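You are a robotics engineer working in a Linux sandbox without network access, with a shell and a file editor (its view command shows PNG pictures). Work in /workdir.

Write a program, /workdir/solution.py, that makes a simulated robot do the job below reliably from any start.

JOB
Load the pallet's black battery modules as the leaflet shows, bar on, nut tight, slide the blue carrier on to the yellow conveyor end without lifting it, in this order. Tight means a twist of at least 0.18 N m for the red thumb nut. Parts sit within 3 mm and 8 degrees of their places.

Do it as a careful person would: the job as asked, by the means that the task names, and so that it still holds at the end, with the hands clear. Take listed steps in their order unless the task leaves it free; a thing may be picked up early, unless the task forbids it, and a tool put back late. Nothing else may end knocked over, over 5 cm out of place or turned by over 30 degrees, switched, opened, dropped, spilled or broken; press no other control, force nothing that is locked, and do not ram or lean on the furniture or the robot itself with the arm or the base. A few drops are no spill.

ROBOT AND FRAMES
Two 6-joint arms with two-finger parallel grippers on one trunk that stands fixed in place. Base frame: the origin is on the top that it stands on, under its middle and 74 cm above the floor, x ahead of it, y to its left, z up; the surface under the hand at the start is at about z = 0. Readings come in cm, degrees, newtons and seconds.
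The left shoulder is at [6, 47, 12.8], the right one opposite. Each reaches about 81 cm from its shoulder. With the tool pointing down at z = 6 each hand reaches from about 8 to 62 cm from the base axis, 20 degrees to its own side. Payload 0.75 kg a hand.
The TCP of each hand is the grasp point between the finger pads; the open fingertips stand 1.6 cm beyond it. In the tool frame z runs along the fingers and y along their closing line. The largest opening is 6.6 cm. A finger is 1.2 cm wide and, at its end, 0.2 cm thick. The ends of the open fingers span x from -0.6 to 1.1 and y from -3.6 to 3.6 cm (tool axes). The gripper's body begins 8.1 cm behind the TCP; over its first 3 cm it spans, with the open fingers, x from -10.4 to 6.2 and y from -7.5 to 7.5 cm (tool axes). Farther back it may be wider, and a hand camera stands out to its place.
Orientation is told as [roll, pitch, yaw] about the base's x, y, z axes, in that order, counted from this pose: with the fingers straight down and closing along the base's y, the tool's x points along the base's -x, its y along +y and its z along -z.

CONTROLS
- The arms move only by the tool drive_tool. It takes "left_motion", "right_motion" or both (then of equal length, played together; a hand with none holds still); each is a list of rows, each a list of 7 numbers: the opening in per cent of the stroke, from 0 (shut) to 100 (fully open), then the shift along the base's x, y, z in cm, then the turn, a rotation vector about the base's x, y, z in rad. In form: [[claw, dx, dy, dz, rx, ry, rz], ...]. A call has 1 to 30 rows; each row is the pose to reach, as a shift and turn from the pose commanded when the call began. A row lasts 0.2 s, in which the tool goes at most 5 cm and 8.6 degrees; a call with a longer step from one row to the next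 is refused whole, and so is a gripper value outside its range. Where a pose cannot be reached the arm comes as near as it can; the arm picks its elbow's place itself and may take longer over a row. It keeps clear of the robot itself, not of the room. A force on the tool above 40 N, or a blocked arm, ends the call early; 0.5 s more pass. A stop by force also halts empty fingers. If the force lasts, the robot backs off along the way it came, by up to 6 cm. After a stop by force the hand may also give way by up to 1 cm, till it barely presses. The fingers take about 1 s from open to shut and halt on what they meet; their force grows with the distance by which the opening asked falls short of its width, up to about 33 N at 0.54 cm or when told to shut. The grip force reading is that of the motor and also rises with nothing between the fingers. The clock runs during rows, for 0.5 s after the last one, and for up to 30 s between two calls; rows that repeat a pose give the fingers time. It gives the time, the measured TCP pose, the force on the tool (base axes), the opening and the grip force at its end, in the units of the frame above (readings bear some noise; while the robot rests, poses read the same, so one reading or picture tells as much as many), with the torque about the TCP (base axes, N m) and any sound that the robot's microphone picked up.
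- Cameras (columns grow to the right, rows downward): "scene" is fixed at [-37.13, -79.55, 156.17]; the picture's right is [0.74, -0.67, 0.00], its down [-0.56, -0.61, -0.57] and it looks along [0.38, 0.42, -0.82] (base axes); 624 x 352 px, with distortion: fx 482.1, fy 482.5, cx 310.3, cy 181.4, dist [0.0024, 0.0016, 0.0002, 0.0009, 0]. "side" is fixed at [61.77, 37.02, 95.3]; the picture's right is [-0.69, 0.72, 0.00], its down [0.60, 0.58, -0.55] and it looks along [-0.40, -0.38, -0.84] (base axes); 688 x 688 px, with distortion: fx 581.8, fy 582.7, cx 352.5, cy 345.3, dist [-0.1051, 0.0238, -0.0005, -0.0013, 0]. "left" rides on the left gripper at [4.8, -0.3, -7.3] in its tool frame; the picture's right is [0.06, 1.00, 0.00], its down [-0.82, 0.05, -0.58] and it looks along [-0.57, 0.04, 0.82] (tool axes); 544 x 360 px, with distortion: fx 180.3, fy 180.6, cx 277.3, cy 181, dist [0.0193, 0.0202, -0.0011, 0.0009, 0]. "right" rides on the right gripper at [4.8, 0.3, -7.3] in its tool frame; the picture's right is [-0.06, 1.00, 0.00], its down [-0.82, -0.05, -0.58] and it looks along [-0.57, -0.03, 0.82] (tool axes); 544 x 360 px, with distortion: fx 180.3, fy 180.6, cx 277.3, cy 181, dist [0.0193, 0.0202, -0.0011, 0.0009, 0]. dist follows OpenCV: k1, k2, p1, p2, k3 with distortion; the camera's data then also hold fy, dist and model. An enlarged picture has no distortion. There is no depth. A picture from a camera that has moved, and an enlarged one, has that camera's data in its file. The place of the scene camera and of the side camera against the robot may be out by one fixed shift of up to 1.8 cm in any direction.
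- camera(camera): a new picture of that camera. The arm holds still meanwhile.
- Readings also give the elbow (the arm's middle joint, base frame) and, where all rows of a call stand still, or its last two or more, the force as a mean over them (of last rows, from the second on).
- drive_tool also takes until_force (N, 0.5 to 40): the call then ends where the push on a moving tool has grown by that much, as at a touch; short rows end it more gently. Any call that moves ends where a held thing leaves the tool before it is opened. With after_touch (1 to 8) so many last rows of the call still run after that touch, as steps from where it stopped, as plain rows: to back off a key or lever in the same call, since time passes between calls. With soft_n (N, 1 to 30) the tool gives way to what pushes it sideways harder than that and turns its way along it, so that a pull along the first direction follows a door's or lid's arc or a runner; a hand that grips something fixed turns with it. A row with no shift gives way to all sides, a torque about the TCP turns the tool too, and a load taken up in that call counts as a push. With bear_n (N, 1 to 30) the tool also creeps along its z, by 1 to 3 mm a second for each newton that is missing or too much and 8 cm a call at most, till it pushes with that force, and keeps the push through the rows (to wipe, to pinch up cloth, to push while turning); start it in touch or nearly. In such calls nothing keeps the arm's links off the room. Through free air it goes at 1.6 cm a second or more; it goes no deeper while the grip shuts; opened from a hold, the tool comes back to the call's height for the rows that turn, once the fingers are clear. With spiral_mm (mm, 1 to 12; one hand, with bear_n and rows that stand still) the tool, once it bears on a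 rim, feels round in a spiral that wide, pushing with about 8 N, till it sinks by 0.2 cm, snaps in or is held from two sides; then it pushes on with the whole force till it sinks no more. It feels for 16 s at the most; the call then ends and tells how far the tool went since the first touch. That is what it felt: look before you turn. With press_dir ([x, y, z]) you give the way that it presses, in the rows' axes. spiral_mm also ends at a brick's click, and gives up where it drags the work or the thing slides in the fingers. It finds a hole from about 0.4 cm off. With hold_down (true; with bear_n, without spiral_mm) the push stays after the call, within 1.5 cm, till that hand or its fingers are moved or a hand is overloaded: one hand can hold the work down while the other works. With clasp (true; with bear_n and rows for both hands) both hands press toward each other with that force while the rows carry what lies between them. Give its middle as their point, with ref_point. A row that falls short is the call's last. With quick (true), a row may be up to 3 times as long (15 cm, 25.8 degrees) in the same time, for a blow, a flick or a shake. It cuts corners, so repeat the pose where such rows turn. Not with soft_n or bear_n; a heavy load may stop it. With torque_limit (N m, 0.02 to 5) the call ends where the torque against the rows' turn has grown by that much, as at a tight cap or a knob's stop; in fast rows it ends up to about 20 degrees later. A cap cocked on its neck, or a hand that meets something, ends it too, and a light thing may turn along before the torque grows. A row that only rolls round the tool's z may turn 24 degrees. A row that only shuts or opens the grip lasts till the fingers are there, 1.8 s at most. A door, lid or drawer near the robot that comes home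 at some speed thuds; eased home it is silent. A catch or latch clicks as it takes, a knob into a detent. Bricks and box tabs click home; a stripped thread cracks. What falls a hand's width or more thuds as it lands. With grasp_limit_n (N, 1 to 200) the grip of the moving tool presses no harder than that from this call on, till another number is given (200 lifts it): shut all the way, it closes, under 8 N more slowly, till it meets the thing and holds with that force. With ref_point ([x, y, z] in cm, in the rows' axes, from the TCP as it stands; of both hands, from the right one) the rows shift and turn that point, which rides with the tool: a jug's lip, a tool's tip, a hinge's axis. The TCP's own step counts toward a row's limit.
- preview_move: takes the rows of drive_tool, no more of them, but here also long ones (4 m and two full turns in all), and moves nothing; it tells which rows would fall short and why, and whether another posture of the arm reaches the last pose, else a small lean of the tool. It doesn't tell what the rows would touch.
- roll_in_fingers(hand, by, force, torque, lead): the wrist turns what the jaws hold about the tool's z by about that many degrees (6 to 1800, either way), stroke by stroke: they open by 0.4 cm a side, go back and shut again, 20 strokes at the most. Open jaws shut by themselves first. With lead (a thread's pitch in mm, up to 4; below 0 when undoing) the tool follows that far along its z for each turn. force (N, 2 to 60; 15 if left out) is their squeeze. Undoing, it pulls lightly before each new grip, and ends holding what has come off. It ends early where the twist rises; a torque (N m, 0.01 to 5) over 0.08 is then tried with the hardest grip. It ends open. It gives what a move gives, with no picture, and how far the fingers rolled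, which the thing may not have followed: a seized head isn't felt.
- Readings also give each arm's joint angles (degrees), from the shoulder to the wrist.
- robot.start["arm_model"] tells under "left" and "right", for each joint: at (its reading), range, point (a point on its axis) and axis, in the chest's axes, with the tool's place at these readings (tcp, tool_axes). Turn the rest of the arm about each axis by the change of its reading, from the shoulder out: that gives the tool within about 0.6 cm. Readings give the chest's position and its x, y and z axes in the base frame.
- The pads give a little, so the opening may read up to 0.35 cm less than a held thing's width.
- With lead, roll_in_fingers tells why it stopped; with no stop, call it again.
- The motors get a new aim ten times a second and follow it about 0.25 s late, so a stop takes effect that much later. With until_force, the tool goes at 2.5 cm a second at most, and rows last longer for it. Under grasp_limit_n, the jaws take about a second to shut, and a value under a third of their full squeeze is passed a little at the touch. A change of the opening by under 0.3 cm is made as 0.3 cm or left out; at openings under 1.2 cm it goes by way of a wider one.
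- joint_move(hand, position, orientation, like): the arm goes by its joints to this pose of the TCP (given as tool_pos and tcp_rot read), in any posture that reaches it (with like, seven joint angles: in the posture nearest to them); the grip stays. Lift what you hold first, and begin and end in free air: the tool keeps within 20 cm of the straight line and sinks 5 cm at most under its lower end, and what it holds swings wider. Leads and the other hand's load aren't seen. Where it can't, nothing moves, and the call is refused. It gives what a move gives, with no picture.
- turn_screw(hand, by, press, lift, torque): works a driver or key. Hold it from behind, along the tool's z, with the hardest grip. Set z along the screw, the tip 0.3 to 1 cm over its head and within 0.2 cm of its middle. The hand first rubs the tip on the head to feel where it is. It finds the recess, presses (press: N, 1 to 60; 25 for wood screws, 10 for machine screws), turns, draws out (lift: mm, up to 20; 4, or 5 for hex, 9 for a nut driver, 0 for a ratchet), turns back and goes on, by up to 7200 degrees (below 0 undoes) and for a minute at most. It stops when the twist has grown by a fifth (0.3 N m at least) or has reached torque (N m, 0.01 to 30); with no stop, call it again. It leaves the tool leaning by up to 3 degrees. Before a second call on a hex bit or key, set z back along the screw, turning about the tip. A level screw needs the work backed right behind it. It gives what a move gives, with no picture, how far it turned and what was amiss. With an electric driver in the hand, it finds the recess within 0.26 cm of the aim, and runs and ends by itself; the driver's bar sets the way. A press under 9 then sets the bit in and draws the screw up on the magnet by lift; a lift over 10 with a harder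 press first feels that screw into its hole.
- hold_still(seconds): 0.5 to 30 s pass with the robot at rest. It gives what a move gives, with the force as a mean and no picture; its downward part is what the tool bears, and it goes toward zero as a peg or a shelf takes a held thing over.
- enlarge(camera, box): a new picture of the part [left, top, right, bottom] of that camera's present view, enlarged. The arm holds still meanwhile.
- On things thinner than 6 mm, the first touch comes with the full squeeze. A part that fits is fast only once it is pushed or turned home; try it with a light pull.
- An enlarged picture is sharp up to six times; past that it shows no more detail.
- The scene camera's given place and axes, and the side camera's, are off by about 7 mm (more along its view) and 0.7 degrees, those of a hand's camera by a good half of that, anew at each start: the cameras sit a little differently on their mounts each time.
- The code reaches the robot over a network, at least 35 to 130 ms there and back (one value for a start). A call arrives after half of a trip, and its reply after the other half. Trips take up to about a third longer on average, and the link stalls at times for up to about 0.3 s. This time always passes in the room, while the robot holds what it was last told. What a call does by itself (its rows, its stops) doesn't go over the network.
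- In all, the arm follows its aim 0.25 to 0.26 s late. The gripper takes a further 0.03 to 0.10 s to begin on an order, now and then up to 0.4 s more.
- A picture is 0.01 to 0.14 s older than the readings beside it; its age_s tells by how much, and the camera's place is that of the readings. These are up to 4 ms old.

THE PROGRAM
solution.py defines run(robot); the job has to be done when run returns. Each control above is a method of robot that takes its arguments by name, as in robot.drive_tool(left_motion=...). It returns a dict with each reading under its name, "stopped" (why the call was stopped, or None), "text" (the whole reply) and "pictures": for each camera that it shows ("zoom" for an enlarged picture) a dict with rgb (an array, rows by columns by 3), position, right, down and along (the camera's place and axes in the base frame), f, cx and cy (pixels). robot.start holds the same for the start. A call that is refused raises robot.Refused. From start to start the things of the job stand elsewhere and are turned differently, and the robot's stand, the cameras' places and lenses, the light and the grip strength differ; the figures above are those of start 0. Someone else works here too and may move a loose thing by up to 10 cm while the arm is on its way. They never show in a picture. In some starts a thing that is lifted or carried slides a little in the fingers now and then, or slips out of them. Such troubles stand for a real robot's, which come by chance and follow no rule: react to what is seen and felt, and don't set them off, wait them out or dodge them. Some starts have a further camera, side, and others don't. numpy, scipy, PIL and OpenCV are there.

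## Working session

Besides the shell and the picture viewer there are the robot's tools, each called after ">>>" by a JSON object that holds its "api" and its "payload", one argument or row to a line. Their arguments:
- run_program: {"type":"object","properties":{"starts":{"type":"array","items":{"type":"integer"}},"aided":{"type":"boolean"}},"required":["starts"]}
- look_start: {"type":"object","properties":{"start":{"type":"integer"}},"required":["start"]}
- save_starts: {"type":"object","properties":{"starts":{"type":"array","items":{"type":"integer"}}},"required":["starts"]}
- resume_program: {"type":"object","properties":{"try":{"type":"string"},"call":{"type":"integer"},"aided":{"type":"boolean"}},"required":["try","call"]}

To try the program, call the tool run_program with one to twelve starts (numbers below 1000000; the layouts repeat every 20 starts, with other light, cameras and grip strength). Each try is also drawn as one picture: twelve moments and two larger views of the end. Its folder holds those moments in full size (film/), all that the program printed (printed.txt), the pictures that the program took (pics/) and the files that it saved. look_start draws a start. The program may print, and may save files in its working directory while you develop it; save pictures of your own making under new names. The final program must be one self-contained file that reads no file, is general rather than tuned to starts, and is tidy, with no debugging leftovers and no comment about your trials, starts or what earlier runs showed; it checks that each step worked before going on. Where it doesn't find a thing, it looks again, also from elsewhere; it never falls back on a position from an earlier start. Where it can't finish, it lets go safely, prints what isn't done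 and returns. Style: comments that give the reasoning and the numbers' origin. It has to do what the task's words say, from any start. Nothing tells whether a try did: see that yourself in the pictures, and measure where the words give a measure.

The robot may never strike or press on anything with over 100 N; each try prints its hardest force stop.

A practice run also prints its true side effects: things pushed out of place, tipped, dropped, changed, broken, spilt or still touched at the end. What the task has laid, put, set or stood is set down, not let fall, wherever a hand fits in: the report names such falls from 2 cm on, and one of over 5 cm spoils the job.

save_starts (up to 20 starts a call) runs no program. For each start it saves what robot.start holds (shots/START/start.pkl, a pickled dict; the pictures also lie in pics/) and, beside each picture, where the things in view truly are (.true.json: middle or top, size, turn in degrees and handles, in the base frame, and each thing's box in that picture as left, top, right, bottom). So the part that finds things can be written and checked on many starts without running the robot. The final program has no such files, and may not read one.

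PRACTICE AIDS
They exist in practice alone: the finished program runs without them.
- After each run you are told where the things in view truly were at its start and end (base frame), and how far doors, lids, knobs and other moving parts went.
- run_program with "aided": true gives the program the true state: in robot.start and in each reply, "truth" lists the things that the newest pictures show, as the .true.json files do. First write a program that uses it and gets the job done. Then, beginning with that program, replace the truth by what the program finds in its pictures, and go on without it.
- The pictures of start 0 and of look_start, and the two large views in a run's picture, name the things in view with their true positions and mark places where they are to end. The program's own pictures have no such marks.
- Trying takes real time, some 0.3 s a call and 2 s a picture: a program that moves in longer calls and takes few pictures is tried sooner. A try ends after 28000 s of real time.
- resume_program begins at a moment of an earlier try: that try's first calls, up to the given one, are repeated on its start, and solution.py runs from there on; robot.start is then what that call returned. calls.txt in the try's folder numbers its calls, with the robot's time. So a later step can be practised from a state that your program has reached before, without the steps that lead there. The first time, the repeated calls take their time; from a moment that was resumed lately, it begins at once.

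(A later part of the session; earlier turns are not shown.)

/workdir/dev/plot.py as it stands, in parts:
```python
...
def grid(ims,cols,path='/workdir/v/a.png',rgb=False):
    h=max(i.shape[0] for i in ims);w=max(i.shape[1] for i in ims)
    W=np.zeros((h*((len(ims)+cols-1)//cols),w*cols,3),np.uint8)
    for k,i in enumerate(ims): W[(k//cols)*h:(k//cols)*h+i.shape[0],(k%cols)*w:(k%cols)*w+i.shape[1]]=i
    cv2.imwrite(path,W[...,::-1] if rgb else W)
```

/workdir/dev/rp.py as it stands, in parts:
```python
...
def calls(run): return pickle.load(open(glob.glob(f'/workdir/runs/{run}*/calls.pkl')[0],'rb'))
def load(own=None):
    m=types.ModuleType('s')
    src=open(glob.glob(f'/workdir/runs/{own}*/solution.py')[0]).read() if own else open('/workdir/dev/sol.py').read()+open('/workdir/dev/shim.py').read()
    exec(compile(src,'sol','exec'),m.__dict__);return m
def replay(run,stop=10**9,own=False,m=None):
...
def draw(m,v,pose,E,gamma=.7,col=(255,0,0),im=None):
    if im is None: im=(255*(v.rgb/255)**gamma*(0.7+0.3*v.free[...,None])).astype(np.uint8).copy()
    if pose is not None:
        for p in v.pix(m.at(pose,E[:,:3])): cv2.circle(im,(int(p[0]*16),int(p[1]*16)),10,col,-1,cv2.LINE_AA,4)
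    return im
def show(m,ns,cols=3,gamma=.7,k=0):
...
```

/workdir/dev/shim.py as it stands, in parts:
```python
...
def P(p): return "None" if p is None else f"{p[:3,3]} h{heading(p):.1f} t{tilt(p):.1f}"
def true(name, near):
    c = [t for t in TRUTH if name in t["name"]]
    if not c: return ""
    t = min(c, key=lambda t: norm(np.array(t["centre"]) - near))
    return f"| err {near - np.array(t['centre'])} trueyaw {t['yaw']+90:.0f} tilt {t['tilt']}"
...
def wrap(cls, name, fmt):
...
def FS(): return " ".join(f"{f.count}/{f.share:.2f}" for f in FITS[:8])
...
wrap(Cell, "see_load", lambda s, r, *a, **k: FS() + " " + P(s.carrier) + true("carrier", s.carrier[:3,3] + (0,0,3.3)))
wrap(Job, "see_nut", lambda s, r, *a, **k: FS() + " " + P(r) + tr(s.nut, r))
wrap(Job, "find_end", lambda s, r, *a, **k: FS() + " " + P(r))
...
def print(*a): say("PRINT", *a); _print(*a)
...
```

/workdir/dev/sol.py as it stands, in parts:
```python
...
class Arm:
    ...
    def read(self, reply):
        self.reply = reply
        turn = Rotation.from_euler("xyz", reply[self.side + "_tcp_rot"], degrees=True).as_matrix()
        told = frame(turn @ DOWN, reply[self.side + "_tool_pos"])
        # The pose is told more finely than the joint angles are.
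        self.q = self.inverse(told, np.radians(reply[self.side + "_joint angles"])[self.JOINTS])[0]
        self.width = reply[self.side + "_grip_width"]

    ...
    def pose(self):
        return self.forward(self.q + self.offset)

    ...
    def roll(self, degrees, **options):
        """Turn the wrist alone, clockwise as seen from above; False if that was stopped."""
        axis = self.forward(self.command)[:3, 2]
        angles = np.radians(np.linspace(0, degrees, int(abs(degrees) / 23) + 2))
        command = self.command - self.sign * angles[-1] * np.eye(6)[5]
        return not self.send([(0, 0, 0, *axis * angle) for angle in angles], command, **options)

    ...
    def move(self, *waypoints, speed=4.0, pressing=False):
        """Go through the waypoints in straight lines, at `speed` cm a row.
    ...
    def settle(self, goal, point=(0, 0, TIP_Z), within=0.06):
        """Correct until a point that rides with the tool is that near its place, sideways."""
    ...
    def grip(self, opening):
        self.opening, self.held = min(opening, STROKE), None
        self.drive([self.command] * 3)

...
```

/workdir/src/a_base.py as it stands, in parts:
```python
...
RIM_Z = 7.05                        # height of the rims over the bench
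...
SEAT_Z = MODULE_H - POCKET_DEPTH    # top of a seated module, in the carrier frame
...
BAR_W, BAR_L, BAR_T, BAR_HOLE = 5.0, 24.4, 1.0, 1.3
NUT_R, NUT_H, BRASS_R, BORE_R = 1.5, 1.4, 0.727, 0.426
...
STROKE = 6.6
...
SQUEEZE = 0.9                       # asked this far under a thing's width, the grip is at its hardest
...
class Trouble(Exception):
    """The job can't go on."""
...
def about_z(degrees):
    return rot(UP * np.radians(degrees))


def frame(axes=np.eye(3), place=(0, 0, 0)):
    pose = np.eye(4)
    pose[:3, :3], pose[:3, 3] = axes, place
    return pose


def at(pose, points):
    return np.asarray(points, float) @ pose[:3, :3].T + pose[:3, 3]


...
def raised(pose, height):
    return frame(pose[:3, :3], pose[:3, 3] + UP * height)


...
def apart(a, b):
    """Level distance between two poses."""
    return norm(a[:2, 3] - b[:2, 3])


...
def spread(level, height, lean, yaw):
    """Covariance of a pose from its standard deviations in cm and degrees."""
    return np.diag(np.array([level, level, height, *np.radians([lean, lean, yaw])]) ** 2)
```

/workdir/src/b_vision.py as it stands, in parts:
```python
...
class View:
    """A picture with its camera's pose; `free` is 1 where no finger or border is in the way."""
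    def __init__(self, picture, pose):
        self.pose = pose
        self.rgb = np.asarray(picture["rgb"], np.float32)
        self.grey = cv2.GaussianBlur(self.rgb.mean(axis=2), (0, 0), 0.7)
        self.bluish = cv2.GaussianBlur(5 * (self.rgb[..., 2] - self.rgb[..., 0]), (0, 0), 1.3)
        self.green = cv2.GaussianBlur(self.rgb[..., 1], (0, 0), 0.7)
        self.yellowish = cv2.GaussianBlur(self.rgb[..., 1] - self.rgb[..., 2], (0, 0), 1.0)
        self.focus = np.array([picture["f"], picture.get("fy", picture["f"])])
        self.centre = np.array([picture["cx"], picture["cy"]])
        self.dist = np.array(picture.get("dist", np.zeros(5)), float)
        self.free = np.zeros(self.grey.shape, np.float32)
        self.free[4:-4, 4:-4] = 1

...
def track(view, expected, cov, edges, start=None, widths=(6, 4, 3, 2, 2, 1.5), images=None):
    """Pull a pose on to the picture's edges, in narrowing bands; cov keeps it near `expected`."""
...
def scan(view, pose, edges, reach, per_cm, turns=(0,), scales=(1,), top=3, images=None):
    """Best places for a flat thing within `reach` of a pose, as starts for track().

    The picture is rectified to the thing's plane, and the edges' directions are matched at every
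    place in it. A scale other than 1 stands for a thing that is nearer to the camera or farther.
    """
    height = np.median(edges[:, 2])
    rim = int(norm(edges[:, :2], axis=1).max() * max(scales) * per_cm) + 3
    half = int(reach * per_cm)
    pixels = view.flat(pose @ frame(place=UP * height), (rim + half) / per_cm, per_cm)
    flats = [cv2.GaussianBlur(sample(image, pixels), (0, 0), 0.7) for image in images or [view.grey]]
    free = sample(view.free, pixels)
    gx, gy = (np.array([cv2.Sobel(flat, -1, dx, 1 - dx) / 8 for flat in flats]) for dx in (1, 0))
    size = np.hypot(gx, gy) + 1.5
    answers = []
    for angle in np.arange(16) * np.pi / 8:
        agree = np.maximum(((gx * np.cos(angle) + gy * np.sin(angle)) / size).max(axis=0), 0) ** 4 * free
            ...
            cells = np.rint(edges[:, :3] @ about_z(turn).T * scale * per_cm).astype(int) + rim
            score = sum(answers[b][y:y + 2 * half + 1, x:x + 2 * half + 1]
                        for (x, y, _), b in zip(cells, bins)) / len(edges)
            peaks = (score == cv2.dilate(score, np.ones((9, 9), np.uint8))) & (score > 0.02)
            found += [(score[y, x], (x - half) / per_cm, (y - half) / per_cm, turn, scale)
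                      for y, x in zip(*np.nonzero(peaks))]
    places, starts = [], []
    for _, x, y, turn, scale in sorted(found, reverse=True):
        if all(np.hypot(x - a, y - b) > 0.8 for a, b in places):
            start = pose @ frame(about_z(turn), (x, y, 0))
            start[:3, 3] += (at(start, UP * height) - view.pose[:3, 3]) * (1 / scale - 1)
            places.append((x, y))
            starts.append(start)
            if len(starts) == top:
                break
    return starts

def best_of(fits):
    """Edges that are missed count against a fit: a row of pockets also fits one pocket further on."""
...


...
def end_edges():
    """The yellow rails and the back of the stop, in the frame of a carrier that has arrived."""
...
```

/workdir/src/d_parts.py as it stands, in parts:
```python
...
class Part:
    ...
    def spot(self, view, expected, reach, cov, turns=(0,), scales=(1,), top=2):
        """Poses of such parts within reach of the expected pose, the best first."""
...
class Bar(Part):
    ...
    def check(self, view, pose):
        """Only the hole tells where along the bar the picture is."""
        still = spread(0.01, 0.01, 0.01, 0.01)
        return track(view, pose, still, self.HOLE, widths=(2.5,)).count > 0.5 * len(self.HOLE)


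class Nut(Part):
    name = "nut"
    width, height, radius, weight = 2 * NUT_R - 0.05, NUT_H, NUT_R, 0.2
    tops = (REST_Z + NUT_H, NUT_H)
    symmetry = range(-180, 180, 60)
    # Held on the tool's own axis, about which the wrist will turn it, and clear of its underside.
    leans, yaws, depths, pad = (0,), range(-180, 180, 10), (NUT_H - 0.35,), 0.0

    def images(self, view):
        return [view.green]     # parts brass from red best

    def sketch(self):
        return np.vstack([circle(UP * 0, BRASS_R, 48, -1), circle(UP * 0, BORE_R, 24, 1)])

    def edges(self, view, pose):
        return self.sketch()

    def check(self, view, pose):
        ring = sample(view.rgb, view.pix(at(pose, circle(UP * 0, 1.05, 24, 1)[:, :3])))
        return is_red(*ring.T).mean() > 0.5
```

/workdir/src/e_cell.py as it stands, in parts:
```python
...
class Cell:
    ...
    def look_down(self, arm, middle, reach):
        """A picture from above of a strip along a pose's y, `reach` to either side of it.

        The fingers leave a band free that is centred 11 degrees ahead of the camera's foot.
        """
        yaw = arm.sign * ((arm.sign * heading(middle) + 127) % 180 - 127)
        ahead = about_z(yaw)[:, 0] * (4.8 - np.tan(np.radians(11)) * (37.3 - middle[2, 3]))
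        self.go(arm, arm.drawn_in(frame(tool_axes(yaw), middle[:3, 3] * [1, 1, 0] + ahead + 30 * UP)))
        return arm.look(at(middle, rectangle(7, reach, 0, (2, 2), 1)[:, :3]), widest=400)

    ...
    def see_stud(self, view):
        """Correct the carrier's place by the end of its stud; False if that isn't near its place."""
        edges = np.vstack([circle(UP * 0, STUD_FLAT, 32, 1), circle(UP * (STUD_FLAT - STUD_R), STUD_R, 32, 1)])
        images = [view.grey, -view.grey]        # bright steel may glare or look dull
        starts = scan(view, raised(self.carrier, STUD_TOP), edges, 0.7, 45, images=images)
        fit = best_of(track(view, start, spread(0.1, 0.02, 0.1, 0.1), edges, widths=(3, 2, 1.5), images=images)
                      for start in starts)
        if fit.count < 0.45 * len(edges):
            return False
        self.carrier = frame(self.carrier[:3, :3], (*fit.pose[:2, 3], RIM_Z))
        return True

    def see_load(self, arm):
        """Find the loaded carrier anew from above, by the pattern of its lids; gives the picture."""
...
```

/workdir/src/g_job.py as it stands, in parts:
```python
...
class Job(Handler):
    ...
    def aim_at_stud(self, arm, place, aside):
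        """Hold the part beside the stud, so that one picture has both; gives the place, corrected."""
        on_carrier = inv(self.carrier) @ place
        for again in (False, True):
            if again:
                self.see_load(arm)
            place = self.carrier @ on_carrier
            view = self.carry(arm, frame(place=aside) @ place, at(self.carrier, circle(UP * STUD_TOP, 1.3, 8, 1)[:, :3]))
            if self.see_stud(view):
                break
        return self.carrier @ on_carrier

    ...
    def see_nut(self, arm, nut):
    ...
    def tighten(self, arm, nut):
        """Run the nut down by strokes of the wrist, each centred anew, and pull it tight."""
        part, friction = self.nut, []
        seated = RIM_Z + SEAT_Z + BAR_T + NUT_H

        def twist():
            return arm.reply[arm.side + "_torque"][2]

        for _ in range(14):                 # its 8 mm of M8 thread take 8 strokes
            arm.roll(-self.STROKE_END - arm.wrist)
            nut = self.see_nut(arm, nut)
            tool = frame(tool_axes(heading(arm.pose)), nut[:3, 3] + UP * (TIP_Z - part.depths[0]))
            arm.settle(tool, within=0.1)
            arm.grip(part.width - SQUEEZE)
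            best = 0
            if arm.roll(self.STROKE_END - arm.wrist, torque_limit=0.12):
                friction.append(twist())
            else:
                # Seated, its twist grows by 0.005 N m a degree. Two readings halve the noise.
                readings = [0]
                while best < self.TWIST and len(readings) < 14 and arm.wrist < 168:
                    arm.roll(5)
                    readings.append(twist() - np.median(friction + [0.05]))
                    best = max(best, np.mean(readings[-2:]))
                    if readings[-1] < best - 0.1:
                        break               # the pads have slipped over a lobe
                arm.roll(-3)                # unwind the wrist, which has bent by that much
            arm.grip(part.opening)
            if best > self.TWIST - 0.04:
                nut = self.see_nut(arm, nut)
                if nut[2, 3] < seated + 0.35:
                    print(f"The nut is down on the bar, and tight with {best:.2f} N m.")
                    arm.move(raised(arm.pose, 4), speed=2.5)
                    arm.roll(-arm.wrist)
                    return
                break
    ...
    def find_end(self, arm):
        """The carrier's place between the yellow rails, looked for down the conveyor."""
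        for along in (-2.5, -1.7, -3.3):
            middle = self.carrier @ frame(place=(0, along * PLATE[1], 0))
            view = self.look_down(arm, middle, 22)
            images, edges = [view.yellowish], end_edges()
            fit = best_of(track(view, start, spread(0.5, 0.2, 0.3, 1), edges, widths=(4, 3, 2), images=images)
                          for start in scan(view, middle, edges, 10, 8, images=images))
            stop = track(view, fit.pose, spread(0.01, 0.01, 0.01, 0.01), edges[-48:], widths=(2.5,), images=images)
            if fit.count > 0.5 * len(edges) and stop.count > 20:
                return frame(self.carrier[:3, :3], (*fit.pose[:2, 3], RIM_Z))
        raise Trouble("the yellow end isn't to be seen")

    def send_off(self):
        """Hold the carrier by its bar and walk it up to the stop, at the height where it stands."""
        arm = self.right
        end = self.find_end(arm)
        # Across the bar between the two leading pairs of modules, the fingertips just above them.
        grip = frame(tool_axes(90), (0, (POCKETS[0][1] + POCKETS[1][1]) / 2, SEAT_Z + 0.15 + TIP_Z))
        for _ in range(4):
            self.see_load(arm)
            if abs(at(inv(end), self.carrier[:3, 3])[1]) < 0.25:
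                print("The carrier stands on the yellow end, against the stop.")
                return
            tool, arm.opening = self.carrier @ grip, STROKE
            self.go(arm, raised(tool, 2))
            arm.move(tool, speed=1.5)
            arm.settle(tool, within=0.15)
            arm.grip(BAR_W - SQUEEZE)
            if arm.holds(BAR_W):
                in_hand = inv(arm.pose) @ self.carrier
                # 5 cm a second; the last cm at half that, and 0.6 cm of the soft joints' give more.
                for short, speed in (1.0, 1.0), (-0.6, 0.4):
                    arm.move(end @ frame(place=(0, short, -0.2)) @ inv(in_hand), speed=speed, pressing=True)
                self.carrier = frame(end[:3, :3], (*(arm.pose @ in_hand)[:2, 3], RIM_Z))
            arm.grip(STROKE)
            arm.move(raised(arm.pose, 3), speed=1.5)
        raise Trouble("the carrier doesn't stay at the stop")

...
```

View /workdir/v/a.png

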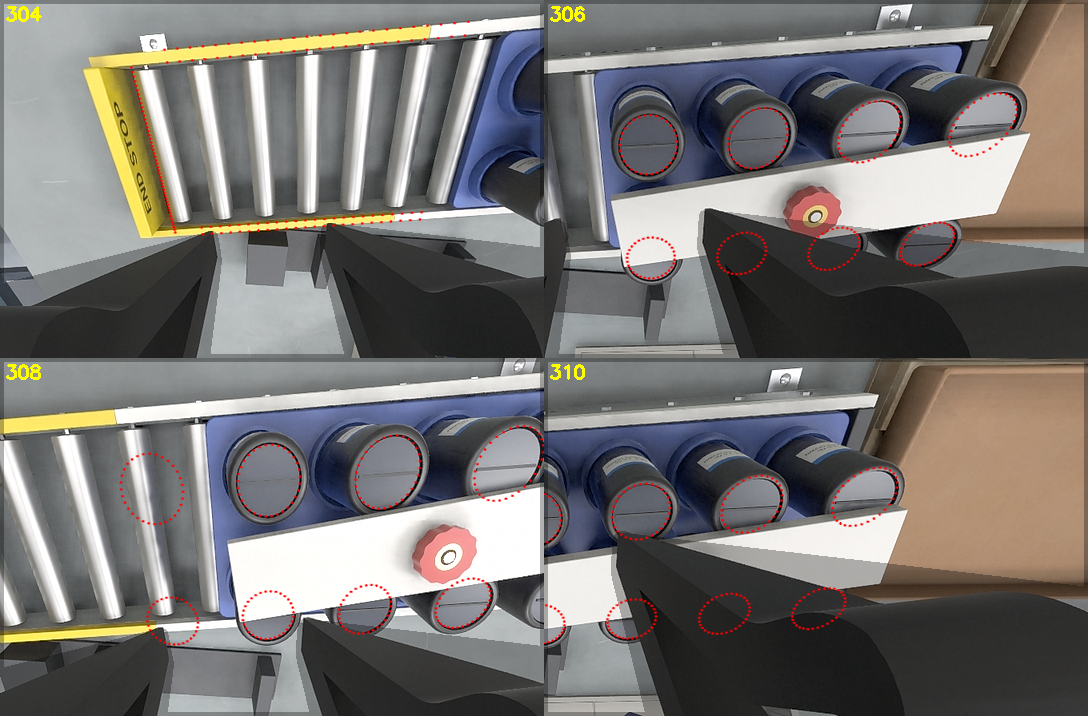

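```bash
cd /workdir && grep -E "see_nut|roll|grip r 2" runs/011_start21/log.txt | cut -c1-170 | tail -42; grep -E "grip . [234]" runs/011_start21/log.txt | awk '{print $(NF-4),$(NF-3),$NF}' | tr '\n' ';'
```

```text
[270] grip r 2.1 -> 2.9 f18.5
[283] roll -162 t=427 wrist -150 F[-0.5 -0.7  0.8] T0.02 w3.9
[284] see_nut 62/0.86 61/0.85 10/0.14 [ 32.54 -15.28  17.3 ] h0.3 t0.0| err [0.24 0.12 0.2 ] trueyaw 7 tilt 0
[288] grip r 2.1 -> 2.82 f21.6
[289] roll 300 t=436 wrist 150 F[ 1.3  0.3 -6.2] T-0.02 w2.83
[291] roll -300 t=441 wrist -150 F[-1.7 -2.  -1.8] T0.02 w3.82
[292] see_nut 62/0.86 61/0.85 14/0.22 [ 32.55 -15.48  17.23] h0.3 t0.0| err [0.25 0.12 0.13] trueyaw 67 tilt 0
[296] grip r 2.1 -> 2.83 f17.7
[297] roll 299 t=449 wrist 150 F[ 0.6 -1.8 -6.6] T0.02 w2.83
[299] roll -300 t=454 wrist -150 F[-1.4 -1.2 -1. ] T0.0 w3.83
[300] see_nut 63/0.88 61/0.85 13/0.19 [ 32.52 -15.68  17.13] h0.3 t0.0| err [0.22 0.12 0.13] trueyaw 128 tilt 0
[305] grip r 2.1 -> 2.82 f22.2
[306] roll 300 t=463 wrist 150 F[-2.  -3.6 -8.7] T0.02 w2.82
[308] roll -300 t=468 wrist -150 F[-1.  -1.  -0.3] T0.0 w3.82
[309] see_nut 64/0.89 63/0.88 8/0.11 [ 32.54 -15.74  17.  ] h0.4 t0.0| err [0.14 0.16 0.1 ] trueyaw 208 tilt 0
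[313] grip r 2.1 -> 2.89 f19.1
[314] roll 299 t=476 wrist 150 F[ 4.7  0.8 -4.3] T0.0 w2.89
[316] roll -300 t=481 wrist -150 F[-2.8 -2.7 -2.3] T-0.05 w3.87
[317] see_nut 68/0.94 66/0.92 16/0.25 [ 32.54 -16.03  16.93] h0.4 t0.0| err [0.24 0.17 0.13] trueyaw -76 tilt 0
[321] grip r 2.1 -> 2.89 f17.6
[322] roll 300 t=490 wrist 150 F[ 3.3  1.5 -3.8] T0.03 w2.89
[324] roll -300 t=495 wrist -150 F[-2.5 -3.3 -2.6] T0.0 w3.87
[325] see_nut 72/1.00 72/1.00 16/0.25 [ 32.56 -16.13  16.83] h0.4 t0.0| err [0.26 0.17 0.13] trueyaw -14 tilt 0
[330] grip r 2.1 -> 2.9 f18.9
[331] roll 300 t=504 wrist 150 F[ 2.4 -0.2 -4.3] T0.03 w2.9
[333] roll -300 t=509 wrist -150 F[-2.9 -3.1 -1.9] T0.01 w3.9
[334] see_nut 72/1.00 72/1.00 12/0.20 [ 32.55 -16.3   16.72] h0.4 t0.0| err [0.25 0.1  0.12] trueyaw 63 tilt 0
[338] grip r 2.1 -> 2.83 f21.7
[339] roll 300 t=518 wrist 150 F[ 4.5  0.8 -4.7] T0.02 w2.83
[341] roll -300 t=523 wrist -150 F[-2.5 -3.4 -2.2] T-0.04 w3.83
[342] see_nut 69/0.96 68/0.94 12/0.19 [ 32.56 -16.61  16.62] h0.4 t0.0| err [0.26 0.19 0.12] trueyaw 124 tilt 0
[347] grip r 2.1 -> 2.83 f17.4
[348] roll 300 t=531 wrist 43 F[0.5 1.1 2.3] T-0.16 w2.85
[349] roll 5 t=532 wrist 48 F[-0.3 -1.3  0.8] T0.19 w2.85
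[350] roll 5 t=533 wrist 53 F[ 0.4 -1.   2. ] T0.25 w2.85
[351] roll 5 t=534 wrist 58 F[ 0.9 -0.6  0.9] T0.25 w2.85
[352] roll 5 t=535 wrist 63 F[-0.5 -0.4  0. ] T0.28 w2.85
[353] roll 5 t=536 wrist 68 F[0.4 0.  0. ] T0.29 w2.85
[354] roll -3 t=537 wrist 65 F[-2.4 -1.5  0.3] T-0.23 w2.85
[356] see_nut 72/1.00 72/1.00 10/0.15 [ 32.61 -16.74  16.47] h0.4 t0.0| err [0.31 0.06 0.07] trueyaw -89 tilt 0
[358] roll -65 t=541 wrist 0 F[ 0.  -0.6 -2.4] T0.0 w3.85
l 3.7 f17.9;r 3.7 f19.1;l 3.7 f21.7;r 3.7 f18.1;l 3.7 f17.6;r 3.7 f21.3;l 3.7 f17.7;l 3.7 f18.5;r 3.7 f17.9;l 3.7 f22.0;r 3.7 f22.6;l 3.7 f17.3;r 3.7 f17.9;l 3.7 f21.5;r 4.1 f17.8;r 2.1 f18.5;r 3.9 f0.1;r 2.1 f21.6;r 3.9 f0.0;r 2.1 f17.7;r 3.9 f0.0;r 2.1 f22.2;r 3.9 f0.1;r 2.1 f19.1;r 3.9 f0.0;r 2.1 f17.6;r 3.9 f0.1;r 2.1 f18.9;r 3.9 f0.2;r 2.1 f21.7;r 3.9 f0.0;r 2.1 f17.4;r 3.9 f0.0;r 4.1 f18.3;r 4.1 f19.6;r 4.1 f18.6;r 4.1 f19.9;
```

```bash
cd /workdir && cat > dev/q1.py <<'E'
import sys; sys.path.insert(0,'/workdir/dev')
from rp import *
for run in ('011_start26','011_start21'):
  st,C=calls(run)
  for n,(nm,k,r) in enumerate(C,1):
    if nm!='drive_tool' and isinstance(r,dict) and r.get('truth') and n>180:
        print(n,[(t['name'][-3:],t['centre'],t['yaw'],t['tilt']) for t in r['truth'] if t['name'][-3:] in('bar','nut')])
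E
python3 dev/q1.py | cut -c1-150
```

```text
182 [('bar', [48.6, -13.5, 5.5], -99.0, 0), ('nut', [46.1, -29.8, 5.7], -99.0, 0)]
184 [('bar', [48.6, -13.5, 5.5], -99.0, 0), ('nut', [46.1, -29.8, 5.7], -99.0, 0)]
188 [('bar', [27.6, 7.2, 19.2], -90.0, 1), ('nut', [46.1, -29.8, 5.7], -99.0, 0)]
192 [('bar', [32.5, 4.6, 14.5], -90.0, 0), ('nut', [46.1, -29.8, 5.7], -99.0, 0)]
197 [('bar', [32.5, 4.7, 14.5], -90.0, 0), ('nut', [46.1, -29.8, 5.7], -99.0, 0)]
199 [('bar', [32.5, 4.7, 14.5], -90.0, 0), ('nut', [46.1, -29.8, 5.7], -99.0, 0)]
201 [('bar', [32.5, 4.7, 14.5], -90.0, 0), ('nut', [46.1, -29.8, 5.7], -99.0, 0)]
206 [('bar', [32.5, 4.7, 14.5], -90.0, 0), ('nut', [15.0, -3.1, 19.0], -98.0, 0)]
214 [('bar', [32.5, 4.7, 14.5], -90.0, 0), ('nut', [15.2, -3.0, 0.7], -98.0, 0)]
218 [('bar', [32.5, 4.7, 14.5], -90.0, 0), ('nut', [34.0, 3.4, 19.0], -98.0, 0)]
222 [('bar', [32.4, 4.9, 14.5], -90.0, 0), ('nut', [32.5, 4.9, 16.4], -98.0, 0)]
226 [('bar', [32.4, 5.0, 14.5], -90.0, 0), ('nut', [32.5, 5.0, 16.4], -98.0, 0)]
233 [('bar', [32.5, 4.9, 14.5], -90.0, 0), ('nut', [32.5, 5.0, 16.3], -39.0, 0)]
242 [('bar', [32.6, 4.9, 14.5], -90.0, 0), ('nut', [32.5, 5.0, 16.2], 21.0, 0)]
251 [('bar', [32.5, 4.9, 14.5], -90.0, 0), ('nut', [32.5, 5.0, 16.1], 82.0, 0)]
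260 [('bar', [32.5, 4.9, 14.5], -90.0, 0), ('nut', [32.5, 5.0, 16.0], 141.0, 0)]
269 [('bar', [32.5, 4.9, 14.5], -90.0, 0), ('nut', [32.5, 5.0, 15.9], -159.0, 0)]
277 [('bar', [32.5, 4.9, 14.5], -90.0, 0), ('nut', [32.5, 5.0, 15.8], -99.0, 0)]
286 [('bar', [32.5, 5.0, 14.5], -84.0, 0), ('nut', [32.5, 5.0, 15.7], -39.0, 0)]
297 [('bar', [32.5, 4.7, 14.5], -84.0, 0), ('nut', [32.5, 4.7, 15.7], -145.0, 0)]
301 [('bar', [32.5, 4.7, 14.5], -84.0, 0), ('nut', [32.5, 4.7, 15.7], -145.0, 0)]
304 [('bar', [32.5, 4.7, 14.5], -84.0, 0), ('nut', [32.5, 4.7, 15.7], -145.0, 0)]
306 [('bar', [32.5, 4.7, 14.5], -84.0, 0), ('nut', [32.5, 4.7, 15.7], -145.0, 0)]
308 [('bar', [32.5, 4.7, 14.5], -84.0, 0), ('nut', [32.5, 4.7, 15.7], -145.0, 0)]
310 [('bar', [32.5, 4.7, 14.5], -84.0, 0), ('nut', [32.5, 4.7, 15.7], -145.0, 0)]
183 [('bar', [46.5, -39.4, 5.5], -85.0, 0), ('nut', [47.9, -55.9, 5.7], -85.0, 0)]
185 [('bar', [46.5, -39.4, 5.5], -85.0, 0), ('nut', [47.9, -55.9, 5.7], -85.0, 0)]
191 [('bar', [46.5, -39.4, 5.5], -85.0, 0), ('nut', [47.9, -55.9, 5.7], -85.0, 0)]
197 [('bar', [46.5, -39.4, 5.5], -85.0, 0), ('nut', [47.9, -55.9, 5.7], -85.0, 0)]
201 [('bar', [46.5, -39.4, 5.5], -85.0, 0), ('nut', [47.9, -55.9, 5.7], -85.0, 0)]
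209 [('bar', [46.5, -39.4, 5.5], -85.0, 0), ('nut', [47.9, -55.9, 5.7], -85.0, 0)]
214 [('bar', [46.5, -39.4, 5.5], -85.0, 0), ('nut', [47.9, -55.9, 5.7], -85.0, 0)]
216 [('bar', [46.5, -39.4, 5.5], -85.0, 0), ('nut', [47.9, -55.9, 5.7], -85.0, 0)]
220 [('bar', [46.5, -39.4, 5.5], -85.0, 0), ('nut', [47.9, -55.9, 5.7], -85.0, 0)]
226 [('bar', [46.5, -39.4, 5.5], -85.0, 0), ('nut', [47.9, -55.9, 5.7], -85.0, 0)]
230 [('bar', [46.5, -39.4, 5.5], -85.0, 0), ('nut', [47.9, -55.9, 5.7], -85.0, 0)]
232 [('bar', [46.5, -39.4, 5.5], -85.0, 0), ('nut', [47.9, -55.9, 5.7], -85.0, 0)]
237 [('bar', [46.5, -39.4, 5.5], -85.0, 0), ('nut', [47.9, -55.9, 5.7], -85.0, 0)]
243 [('bar', [46.5, -39.4, 5.5], -85.0, 0), ('nut', [47.9, -55.9, 5.7], -85.0, 0)]
245 [('bar', [46.5, -39.4, 5.5], -85.0, 0), ('nut', [47.9, -55.9, 5.7], -85.0, 0)]
247 [('bar', [46.5, -39.4, 5.5], -85.0, 0), ('nut', [47.9, -55.9, 5.7], -85.0, 0)]
249 [('bar', [46.5, -39.4, 5.5], -85.0, 0), ('nut', [47.9, -55.9, 5.7], -85.0, 0)]
253 [('bar', [27.7, -12.9, 19.5], -90.0, 2), ('nut', [47.9, -55.9, 5.7], -85.0, 0)]
259 [('bar', [32.3, -15.3, 14.5], -90.0, 0), ('nut', [47.9, -55.9, 5.7], -85.0, 0)]
264 [('bar', [32.3, -15.6, 14.5], -90.0, 0), ('nut', [47.9, -55.9, 5.7], -85.0, 0)]
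266 [('bar', [32.3, -15.6, 14.5], -90.0, 0), ('nut', [47.9, -55.9, 5.7], -85.0, 0)]
268 [('bar', [32.3, -15.6, 14.5], -90.0, 0), ('nut', [47.9, -55.9, 5.7], -85.0, 0)]
272 [('bar', [32.3, -15.6, 14.5], -90.0, 0), ('nut', [33.7, -14.3, 19.5], -85.0, 1)]
274 [('bar', [32.3, -15.6, 14.5], -90.0, 0), ('nut', [32.7, -15.4, 29.3], -125.0, 1)]
276 [('bar', [32.3, -15.6, 14.5], -90.0, 0), ('nut', [33.5, -14.6, 19.4], -85.0, 1)]
280 [('bar', [32.3, -15.5, 14.5], -90.0, 0), ('nut', [32.3, -15.4, 16.4], -86.0, 0)]
284 [('bar', [32.3, -15.5, 14.5], -90.0, 0), ('nut', [32.3, -15.4, 16.4], -83.0, 0)]
292 [('bar', [32.3, -15.7, 14.5], -90.0, 0), ('nut', [32.3, -15.6, 16.4], -23.0, 0)]
300 [('bar', [32.3, -15.9, 14.5], -90.0, 0), ('nut', [32.3, -15.8, 16.3], 38.0, 0)]
309 [('bar', [32.3, -15.9, 14.5], -90.0, 0), ('nut', [32.4, -15.9, 16.2], 118.0, 0)]
317 [('bar', [32.3, -16.2, 14.5], -90.0, 0), ('nut', [32.3, -16.2, 16.1], -166.0, 0)]
325 [('bar', [32.3, -16.3, 14.5], -90.0, 0), ('nut', [32.3, -16.3, 16.0], -104.0, 0)]
334 [('bar', [32.3, -16.5, 14.5], -90.0, 0), ('nut', [32.3, -16.4, 15.9], -27.0, 0)]
342 [('bar', [32.3, -16.7, 14.5], -90.0, 0), ('nut', [32.3, -16.8, 15.8], 34.0, 0)]
356 [('bar', [32.3, -16.9, 14.5], -90.0, 0), ('nut', [32.3, -16.8, 15.7], -179.0, 0)]
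360 [('bar', [32.3, -16.9, 14.5], -90.0, 0), ('nut', [32.3, -16.8, 15.7], -179.0, 0)]
362 [('bar', [32.3, -16.9, 14.5], -90.0, 0), ('nut', [32.3, -16.8, 15.7], -179.0, 0)]
364 [('bar', [32.3, -16.9, 14.5], -90.0, 0), ('nut', [32.3, -16.8, 15.7], -179.0, 0)]
373 [('bar', [32.4, -45.6, 14.5], -90.0, 0), ('nut', [32.4, -45.6, 15.7], -178.0, 0)]
382 [('bar', [32.4, -45.6, 14.5], -90.0, 0), ('nut', [32.4, -45.5, 15.7], -178.0, 0)]
391 [('bar', [32.4, -45.6, 14.5], -90.0, 0), ('nut', [32.4, -45.6, 15.7], -179.0, 0)]
```

```bash
cd /workdir && awk '/^\[249\]/{f=1} /^\[285\]/{f=0} f' runs/011_start21/log.txt | cut -c1-210; cat > dev/q1.py <<'E'
import sys; sys.path.insert(0,'/workdir/dev')
from rp import *
m=replay('011_start21',own=True,stop=282)
show(m,[253,259,272,276],2,gamma=1)
E
python3 dev/q1.py
```

```text
[249] note bar 79/1.00 68/0.86 43/0.90 31/0.39 31/0.39 31/0.39 31/0.39 15/0.31
        [ 46.98 -39.07   6.09] h5.1 t0.0| err [0.48 0.33 0.09] trueyaw 5 tilt 0
[250] move r t=381 to [ 46.96 -38.77   6.29] h95.1 t0.0 err [ 0.06 -0.04  0.17] 0.4deg F[ 1.3 -0.2  1.2] w5.93
[251] grip r 4.1 -> 4.97 f17.8
[252] move r t=386 to [ 28.02 -12.48  19.66] h90.6 t0.3 err [ 0.04 -0.09  0.68] 1.4deg F[-3.5 -5.1 -2.5] w4.97
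[253] see_held bar 65/0.92 60/0.85 40/0.83 36/0.51 35/0.49 [ 28.   -12.82  20.03] h0.7 t2.2 inhand [ 0.33 -0.12  0.32] d[ 0.07 -0.18 -0.05] [-0.3 -0.9 -0.2] | err [0.28 0.09 0.03] trueyaw 0 tilt 2
[253] see_stud 43/0.67 20/0.31 12/0.19 True [ 32.6  -15.16   7.05] h0.4 t0.0| err [ 0.3   0.14 -0.05] trueyaw 0 tilt 0
[254] move r t=388 to [ 32.48 -14.83  19.31] h90.4 t0.7 err [ 0.12 -0.11  0.16] 0.3deg F[-2.9 -3.7 -3.2] w4.97
[255] move r t=389 to [ 32.48 -14.83  18.51] h90.4 t0.7 err [ 0.01 -0.03 -0.13] 0.3deg F[0.9 0.9 0.4] w4.97
[256] move r t=391 to [ 32.48 -14.83  15.05] h90.4 t0.7 err [ 0.13 -0.01  0.34] 0.8deg F[2.7 2.3 8.9] w4.97
[257] move r t=392 to [ 32.48 -14.83  14.5 ] h90.4 t0.7 err [ 0.12 -0.13  0.84] 1.1deg F[1.8 1.  3.2] w4.97
[258] move r t=394 to [ 32.48 -14.83  13.9 ] h90.4 t0.7 err [0.13 0.   1.36] 1.4deg F[ 0.9  3.  17. ] w4.95
[259] see_held bar 54/0.79 55/0.80 34/0.71 32/0.46 29/0.43 [ 32.58 -15.15  15.08] h0.3 t1.3 inhand [ 0.37 -0.12  0.17] d[ 0.04  0.   -0.16] [-0.7  1.3 -0. ] | err [0.26 0.15 0.08] trueyaw 0 tilt 0
[260] move r t=395 to [ 32.46 -14.79  15.25] h90.4 t0.7 err [ 0.16 -0.39  0.06] 0.7deg F[ 1.4 -2.6 -5.4] w4.95
[261] grip r 5.9 -> 5.95 f0.1
[262] move r t=398 to [ 32.45 -15.08  18.17] h90.2 t1.6 err [-0.08 -0.02  0.51] 0.8deg F[-0.5  0.9 -3.2] w5.95
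[263] move r t=401 to [ 36.9  -38.72  32.  ] h15.0 t15.0 err [-0.11 -0.21  0.87] 1.4deg F[ 0.6  1.3 -3. ] w5.95
[265] move r t=404 to [ 47.46 -56.17  30.  ] h45.0 t0.0 err [ 0.03 -0.12  0.31] 1.5deg F[-6.   1.9 -4.5] w5.95
[266] note nut 72/1.00 72/1.00 24/0.33 28/0.39 25/0.35 12/0.52 11/0.50 22/0.31
        [ 48.71 -55.41   6.37] h0.0 t0.0| err [ 0.81  0.49 -0.03] trueyaw 5 tilt 0
[267] move r t=406 to [ 48.71 -55.41  10.07] h40.0 t0.0 err [-0.25 -0.07  0.56] 0.9deg F[1.1 0.5 1.5] w3.85
[268] note nut 72/1.00 72/1.00 12/0.17
        [ 48.59 -55.47   6.49] h-0.0 t0.0| err [0.69 0.43 0.09] trueyaw 5 tilt 0
[269] move r t=408 to [ 48.59 -55.47   6.94] h40.0 t0.0 err [-0.02 -0.05 -0.01] 0.5deg F[0.7 0.5 2.1] w3.85
[270] grip r 2.1 -> 2.9 f18.5
[271] move r t=414 to [ 33.95 -14.05  20.13] h40.4 t0.5 err [ 0.01 -0.09  0.61] 0.9deg F[-2.9 -3.7 -2.1] w2.9
[272] see_held nut 70/0.97 70/0.97 12/0.17 [ 33.97 -14.13  20.31] h0.5 t1.2 inhand [-0.03 -0.1   0.42] d[ 0.01 -0.12 -0.02] [-0.3 -0.1  0. ] | err [0.26 0.19 0.11] trueyaw 5 tilt 1
[272] see_stud 18/0.28 10/0.16 False [ 32.6  -15.16   7.05] h0.4 t0.0| err [ 0.3   0.44 -0.05] trueyaw 0 tilt 0
[273] move r t=416 to [ 32.89 -15.16  30.  ] h0.4 t0.0 err [ 0.04 -0.05  0.58] 0.9deg F[-3.7 -3.5 -4.6] w2.9
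[274] see_load 186/0.73 140/0.61 146/0.62 [ 32.61 -15.5    7.05] h0.4 t0.0| err [ 0.31  0.1  -0.05] trueyaw 0 tilt 0
[275] move r t=418 to [ 33.89 -14.28  20.11] h40.4 t0.3 err [-0.14 -0.14  0.49] 0.9deg F[0.6 0.6 2.3] w2.9
[276] see_held nut 71/0.99 71/0.99 17/0.24 [ 33.78 -14.41  20.14] h0.2 t1.1 inhand [-0.04 -0.1   0.43] d[-0.01 -0.    0.01] [-0.1 -0.   0. ] | err [0.27 0.21 0.04] trueyaw 5 tilt 1
[276] see_stud 39/0.61 22/0.34 True [ 32.63 -15.38   7.05] h0.4 t0.0| err [ 0.33  0.22 -0.05] trueyaw 0 tilt 0
[277] move r t=420 to [ 32.53 -15.33  19.12] h40.4 t0.2 err [ 0.1  -0.11  0.1 ] 0.3deg F[3.7 3.9 0.2] w2.9
[278] move r t=421 to [ 32.53 -15.33  18.77] h40.4 t0.2 err [ 0.    0.03 -0.05] 0.2deg F[1.6 1.6 1.5] w2.9
[279] move r t=422 to [ 32.53 -15.33  17.32] h40.4 t0.2 err [0.07 0.06 0.31] 0.3deg F[ 0.4  1.7 13.7] w2.89
[280] see_held nut 72/1.00 72/1.00 17/0.24 [ 32.64 -15.26  17.23] h0.3 t0.2 inhand [-0.05 -0.09  0.41] d[-0.01  0.   -0.02] [ 0.2  0.4 -0. ] | err [0.34 0.14 0.13] trueyaw 4 tilt 0
[281] move r t=424 to [ 32.54 -15.22  17.63] h40.3 t0.4 err [ 0.08 -0.07 -0.01] 0.8deg F[2.6 2.5 3.3] w2.9
[282] grip r 3.9 -> 3.9 f0.1
[283] roll -162 t=427 wrist -150 F[-0.5 -0.7  0.8] T0.02 w3.9
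[284] see_nut 62/0.86 61/0.85 10/0.14 [ 32.54 -15.28  17.3 ] h0.3 t0.0| err [0.24 0.12 0.2 ] trueyaw 7 tilt 0
Calibrated on 10 pictures, with a misfit of 0.8 sigma.
```

View /workdir/v/a.png

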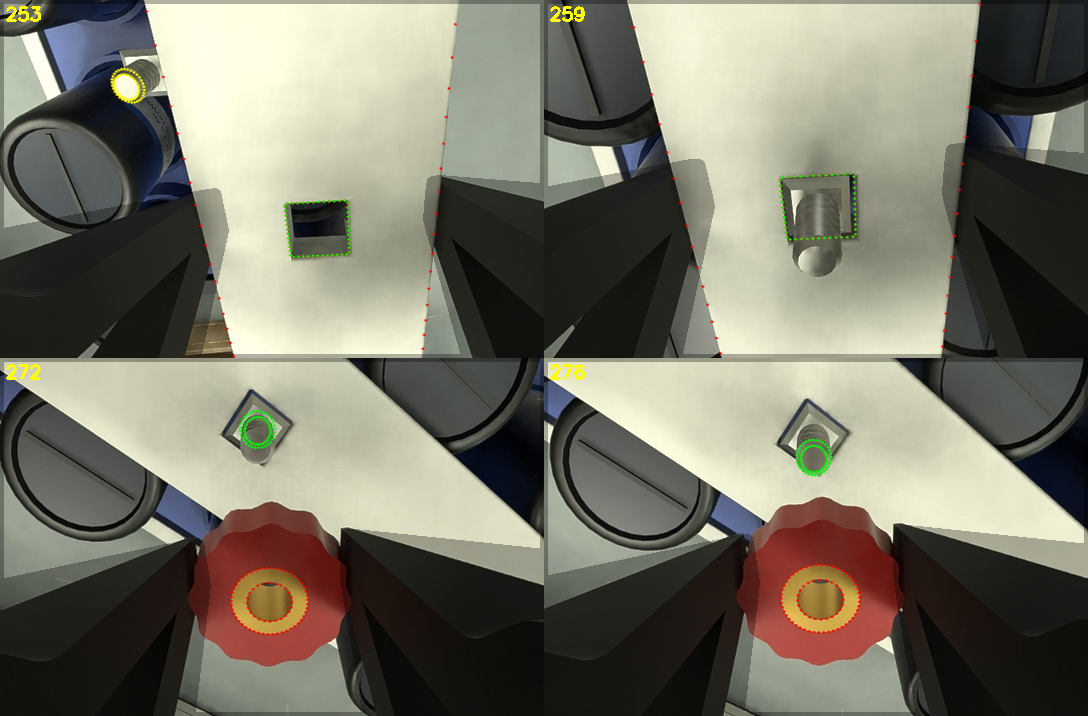

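```bash
cd /workdir && python3 - <<'E'
import re
def sub(f,a,b,c=1):
    s=open(f).read(); assert s.count(a)>=1,(f,a); open(f,'w').write(s.replace(a,b) if c==0 else s.replace(a,b,c))
sub('src/b_vision.py','''        self.yellowish = cv2.GaussianBlur(self.rgb[..., 1] - self.rgb[..., 2], (0, 0), 1.0)
''','''        _, green, blue = np.moveaxis(cv2.GaussianBlur(self.rgb, (0, 0), 1.0), -1, 0)
        self.yellowish = np.maximum(200 * (green - blue) / (green + blue + 20), 40)     # flat on grey and brown
''')
sub('src/b_vision.py','''    rim = int(norm(edges[:, :2], axis=1).max() * max(scales) * per_cm) + 3
''','''    radius = norm(edges[:, :2], axis=1).max()
    rim = int(radius * max(scales) * per_cm) + 3
''')
sub('src/b_vision.py','np.hypot(x - a, y - b) > 0.8 for','np.hypot(x - a, y - b) > min(0.8, radius / 2) for')
sub('src/e_cell.py','edges, 0.7, 45, images=images)','edges, 0.7, 45, top=5, images=images)')
sub('src/e_cell.py','''        ahead = about_z(yaw)[:, 0] * (4.8''','''        if not arm.held:
            arm.opening = STROKE
        ahead = about_z(yaw)[:, 0] * (4.8''')
sub('src/d_parts.py','(NUT_H - 0.35,), 0.0','(NUT_H - 0.5,), 0.0')
sub('src/g_job.py','''            arm.roll(-self.STROKE_END - arm.wrist)
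            nut = self.see_nut(arm, nut)
''','''            arm.move(raised(arm.pose, 1))   # so that the fingertips don't sweep the bar round
            arm.roll(-self.STROKE_END - arm.wrist)
            nut = self.see_nut(arm, nut)
''')
sub('src/g_job.py','arm.settle(tool, within=0.1)\n            arm.grip(part.width - SQUEEZE)\n            best','arm.settle(tool, within=0.13)\n            arm.grip(part.width - SQUEEZE)\n            best')
sub('src/g_job.py','''                arm.roll(-3)                # unwind the wrist, which has bent by that much
''','')
sub('src/g_job.py','''    def send_off(self):''','''    def follow_nut(self, arm):
        """Find the clamped carrier from above, by the nut on its axis."""
        for along in (0, -10, 10):
            top = self.carrier @ frame(place=(0, along, SEAT_Z + BAR_T + NUT_H))
            seen = self.nut.spot(self.look_down(arm, top, 11), top, 11, self.nut.STANDING)
            if seen:
                self.carrier = frame(self.carrier[:3, :3], (*seen[0][:2, 3], RIM_Z))
                return
        raise Trouble("the loaded carrier isn't to be seen")

    def send_off(self):''')
sub('src/g_job.py','''            self.see_load(arm)
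            if abs(at(inv(end), self.carrier[:3, 3])[1]) < 0.25:''','''            self.follow_nut(arm)
            if at(inv(end), self.carrier[:3, 3])[1] < 0.3:''')
sub('src/g_job.py','(-0.6, 0.4):','(-0.8, 0.4):')
sub('src/g_job.py','0.6 cm of the soft','0.8 cm of the soft')
sub('dev/shim.py','wrap(Job, "see_nut"','wrap(Job, "follow_nut", lambda s, r, *a, **k: FS() + " " + P(s.carrier) + true("carrier", s.carrier[:3,3] + (0,0,3.3)))\nwrap(Job, "see_nut"')
E
./build.sh dev/shim.py; cat > dev/q1.py <<'E'
import sys; sys.path.insert(0,'/workdir/dev')
from rp import *
new=load()
ims=[]
for run,n in (('011_start26',304),('011_start21',362)):
    m=replay(run,own=True,stop=n+1)
    v=[x for x in m.VIEWS if x[0]==n][0][1]
    C=calls(run)[1]
    view=new.View(C[n-1][2]['pictures']['zoom'],v.pose); view.free=v.free
    middle=m.JOB.carrier@m.frame(place=(0,-2.5*13.5,0))
    images,edges=[view.yellowish],new.end_edges()
    fits=[new.track(view,s,new.spread(.5,.2,.3,1),edges,widths=(4,3,2),images=images) for s in new.scan(view,middle,edges,10,8,images=images)]
    print([(f.count,f.pose[:3,3]) for f in fits])
    f=new.best_of(fits)
    ims+= [draw(new,view,f.pose,edges),np.repeat(np.clip(view.yellowish*2,0,255).astype(np.uint8)[...,None],3,2)]
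    print([ (t['name'],t['centre']) for t in C[n-1][2]['truth'] if 'roller' in t['name']])
grid(ims,2,rgb=True)
E
python3 dev/q1.py
```

```text
Calibrated on 10 pictures, with a misfit of 0.9 sigma.
The nut is down on the bar, and tight with 0.29 N m.
[(109, array([ 32.35, -28.93,   6.82])), (59, array([ 32.35, -28.  ,   6.87])), (86, array([ 32.34, -24.84,   6.91]))]
[('conveyor roller', [32.5, -29.5, 3.0]), ('conveyor roller', [32.5, -24.4, 3.0]), ('conveyor roller', [32.5, -34.5, 3.0])]
Calibrated on 10 pictures, with a misfit of 0.8 sigma.
The nut is down on the bar, and tight with 0.27 N m.
[(59, array([ 33.17, -47.88,   6.95])), (56, array([ 33.16, -49.25,   6.98])), (66, array([ 33.13, -44.93,   6.95]))]
[('conveyor roller', [32.5, -49.5, 3.0]), ('conveyor roller', [32.5, -44.4, 3.0]), ('conveyor roller', [32.5, -54.5, 3.0]), ('conveyor roller', [32.5, -39.4, 3.0]), ('conveyor roller', [32.5, -59.6, 3.0])]
```

View /workdir/v/a.png

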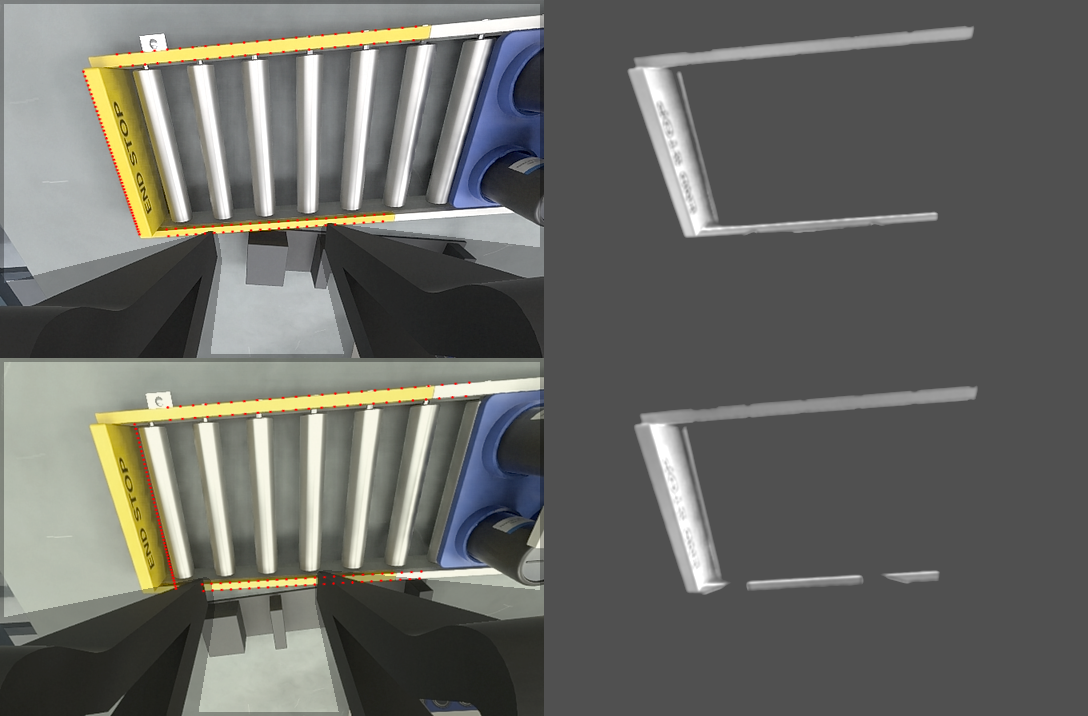

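```bash
cd /workdir && cat > dev/ed.py <<'E'
def sub(f,a,b,c=1):
    f='/workdir/'+f
    s=open(f).read(); assert s.count(a)>=1,(f,a); open(f,'w').write(s.replace(a,b) if c==0 else s.replace(a,b,c))
def between(f,a,b,new):
    f='/workdir/'+f
    s=open(f).read(); i=s.index(a); j=s.index(b,i) if b else len(s); open(f,'w').write(s[:i]+new+s[j:])
E
python3 - <<'E'
import sys; sys.path.insert(0,'dev')
from ed import *
sub('src/b_vision.py','''        _, green, blue = np.moveaxis(cv2.GaussianBlur(self.rgb, (0, 0), 1.0), -1, 0)
        self.yellowish = np.maximum(200 * (green - blue) / (green + blue + 20), 40)     # flat on grey and brown
''','''        _, green, blue = np.moveaxis(cv2.GaussianBlur(self.rgb, (0, 0), 1.0), -1, 0)
        # Flat both on grey and on yellow, lit or shaded, so that only the outline has a slope.
        self.yellowish = cv2.GaussianBlur(np.clip(200 * (green - blue) / (green + blue + 20), 25, 55), (0, 0), 1.0)
''')
between('src/g_job.py','''            images, edges = [view.yellowish], end_edges()''','''        raise Trouble("the yellow end''','''            images, edges, ends = [view.yellowish], end_edges(), []
            for start in scan(view, middle, edges, 10, 8, images=images):
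                fit = track(view, start, spread(0.5, 0.2, 0.3, 1), edges, widths=(4, 3, 2), images=images)
                stop = track(view, fit.pose, STILL, edges[-48:], widths=(2.5,), images=images)
                if fit.share > 0.5 and stop.count > 24:
                    ends.append(frame(self.carrier[:3, :3], (*fit.pose[:2, 3], RIM_Z)))
            if ends:    # the farthest: the last roller mirrors the stop's yellow
                return max(ends, key=lambda end: apart(end, self.carrier))
''')
sub('src/d_parts.py','''        still = spread(0.01, 0.01, 0.01, 0.01)
        return track(view, pose, still,''','''        return track(view, pose, STILL,''')
sub('src/a_base.py','''*np.radians([lean, lean, yaw])]) ** 2)
''','''*np.radians([lean, lean, yaw])]) ** 2)


STILL = spread(0.01, 0.01, 0.01, 0.01)      # for a fit that only tests a pose
''')
E
./build.sh dev/shim.py; python3 dev/q1.py | grep array; python3 dev/mkresume.py 011_start21 fit_nut; ./build.sh dev/shim.py dev/state.py
```

```text
[(93, array([ 32.32, -28.9 ,   7.06])), (71, array([ 32.31, -24.8 ,   7.07])), (43, array([ 32.32, -28.25,   7.08]))]
[(33, array([ 33.12, -49.38,   7.12])), (32, array([ 33.11, -48.13,   7.11])), (32, array([ 33.1 , -47.  ,   7.11]))]
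Calibrated on 10 pictures, with a misfit of 0.8 sigma.
resume at call 262
```

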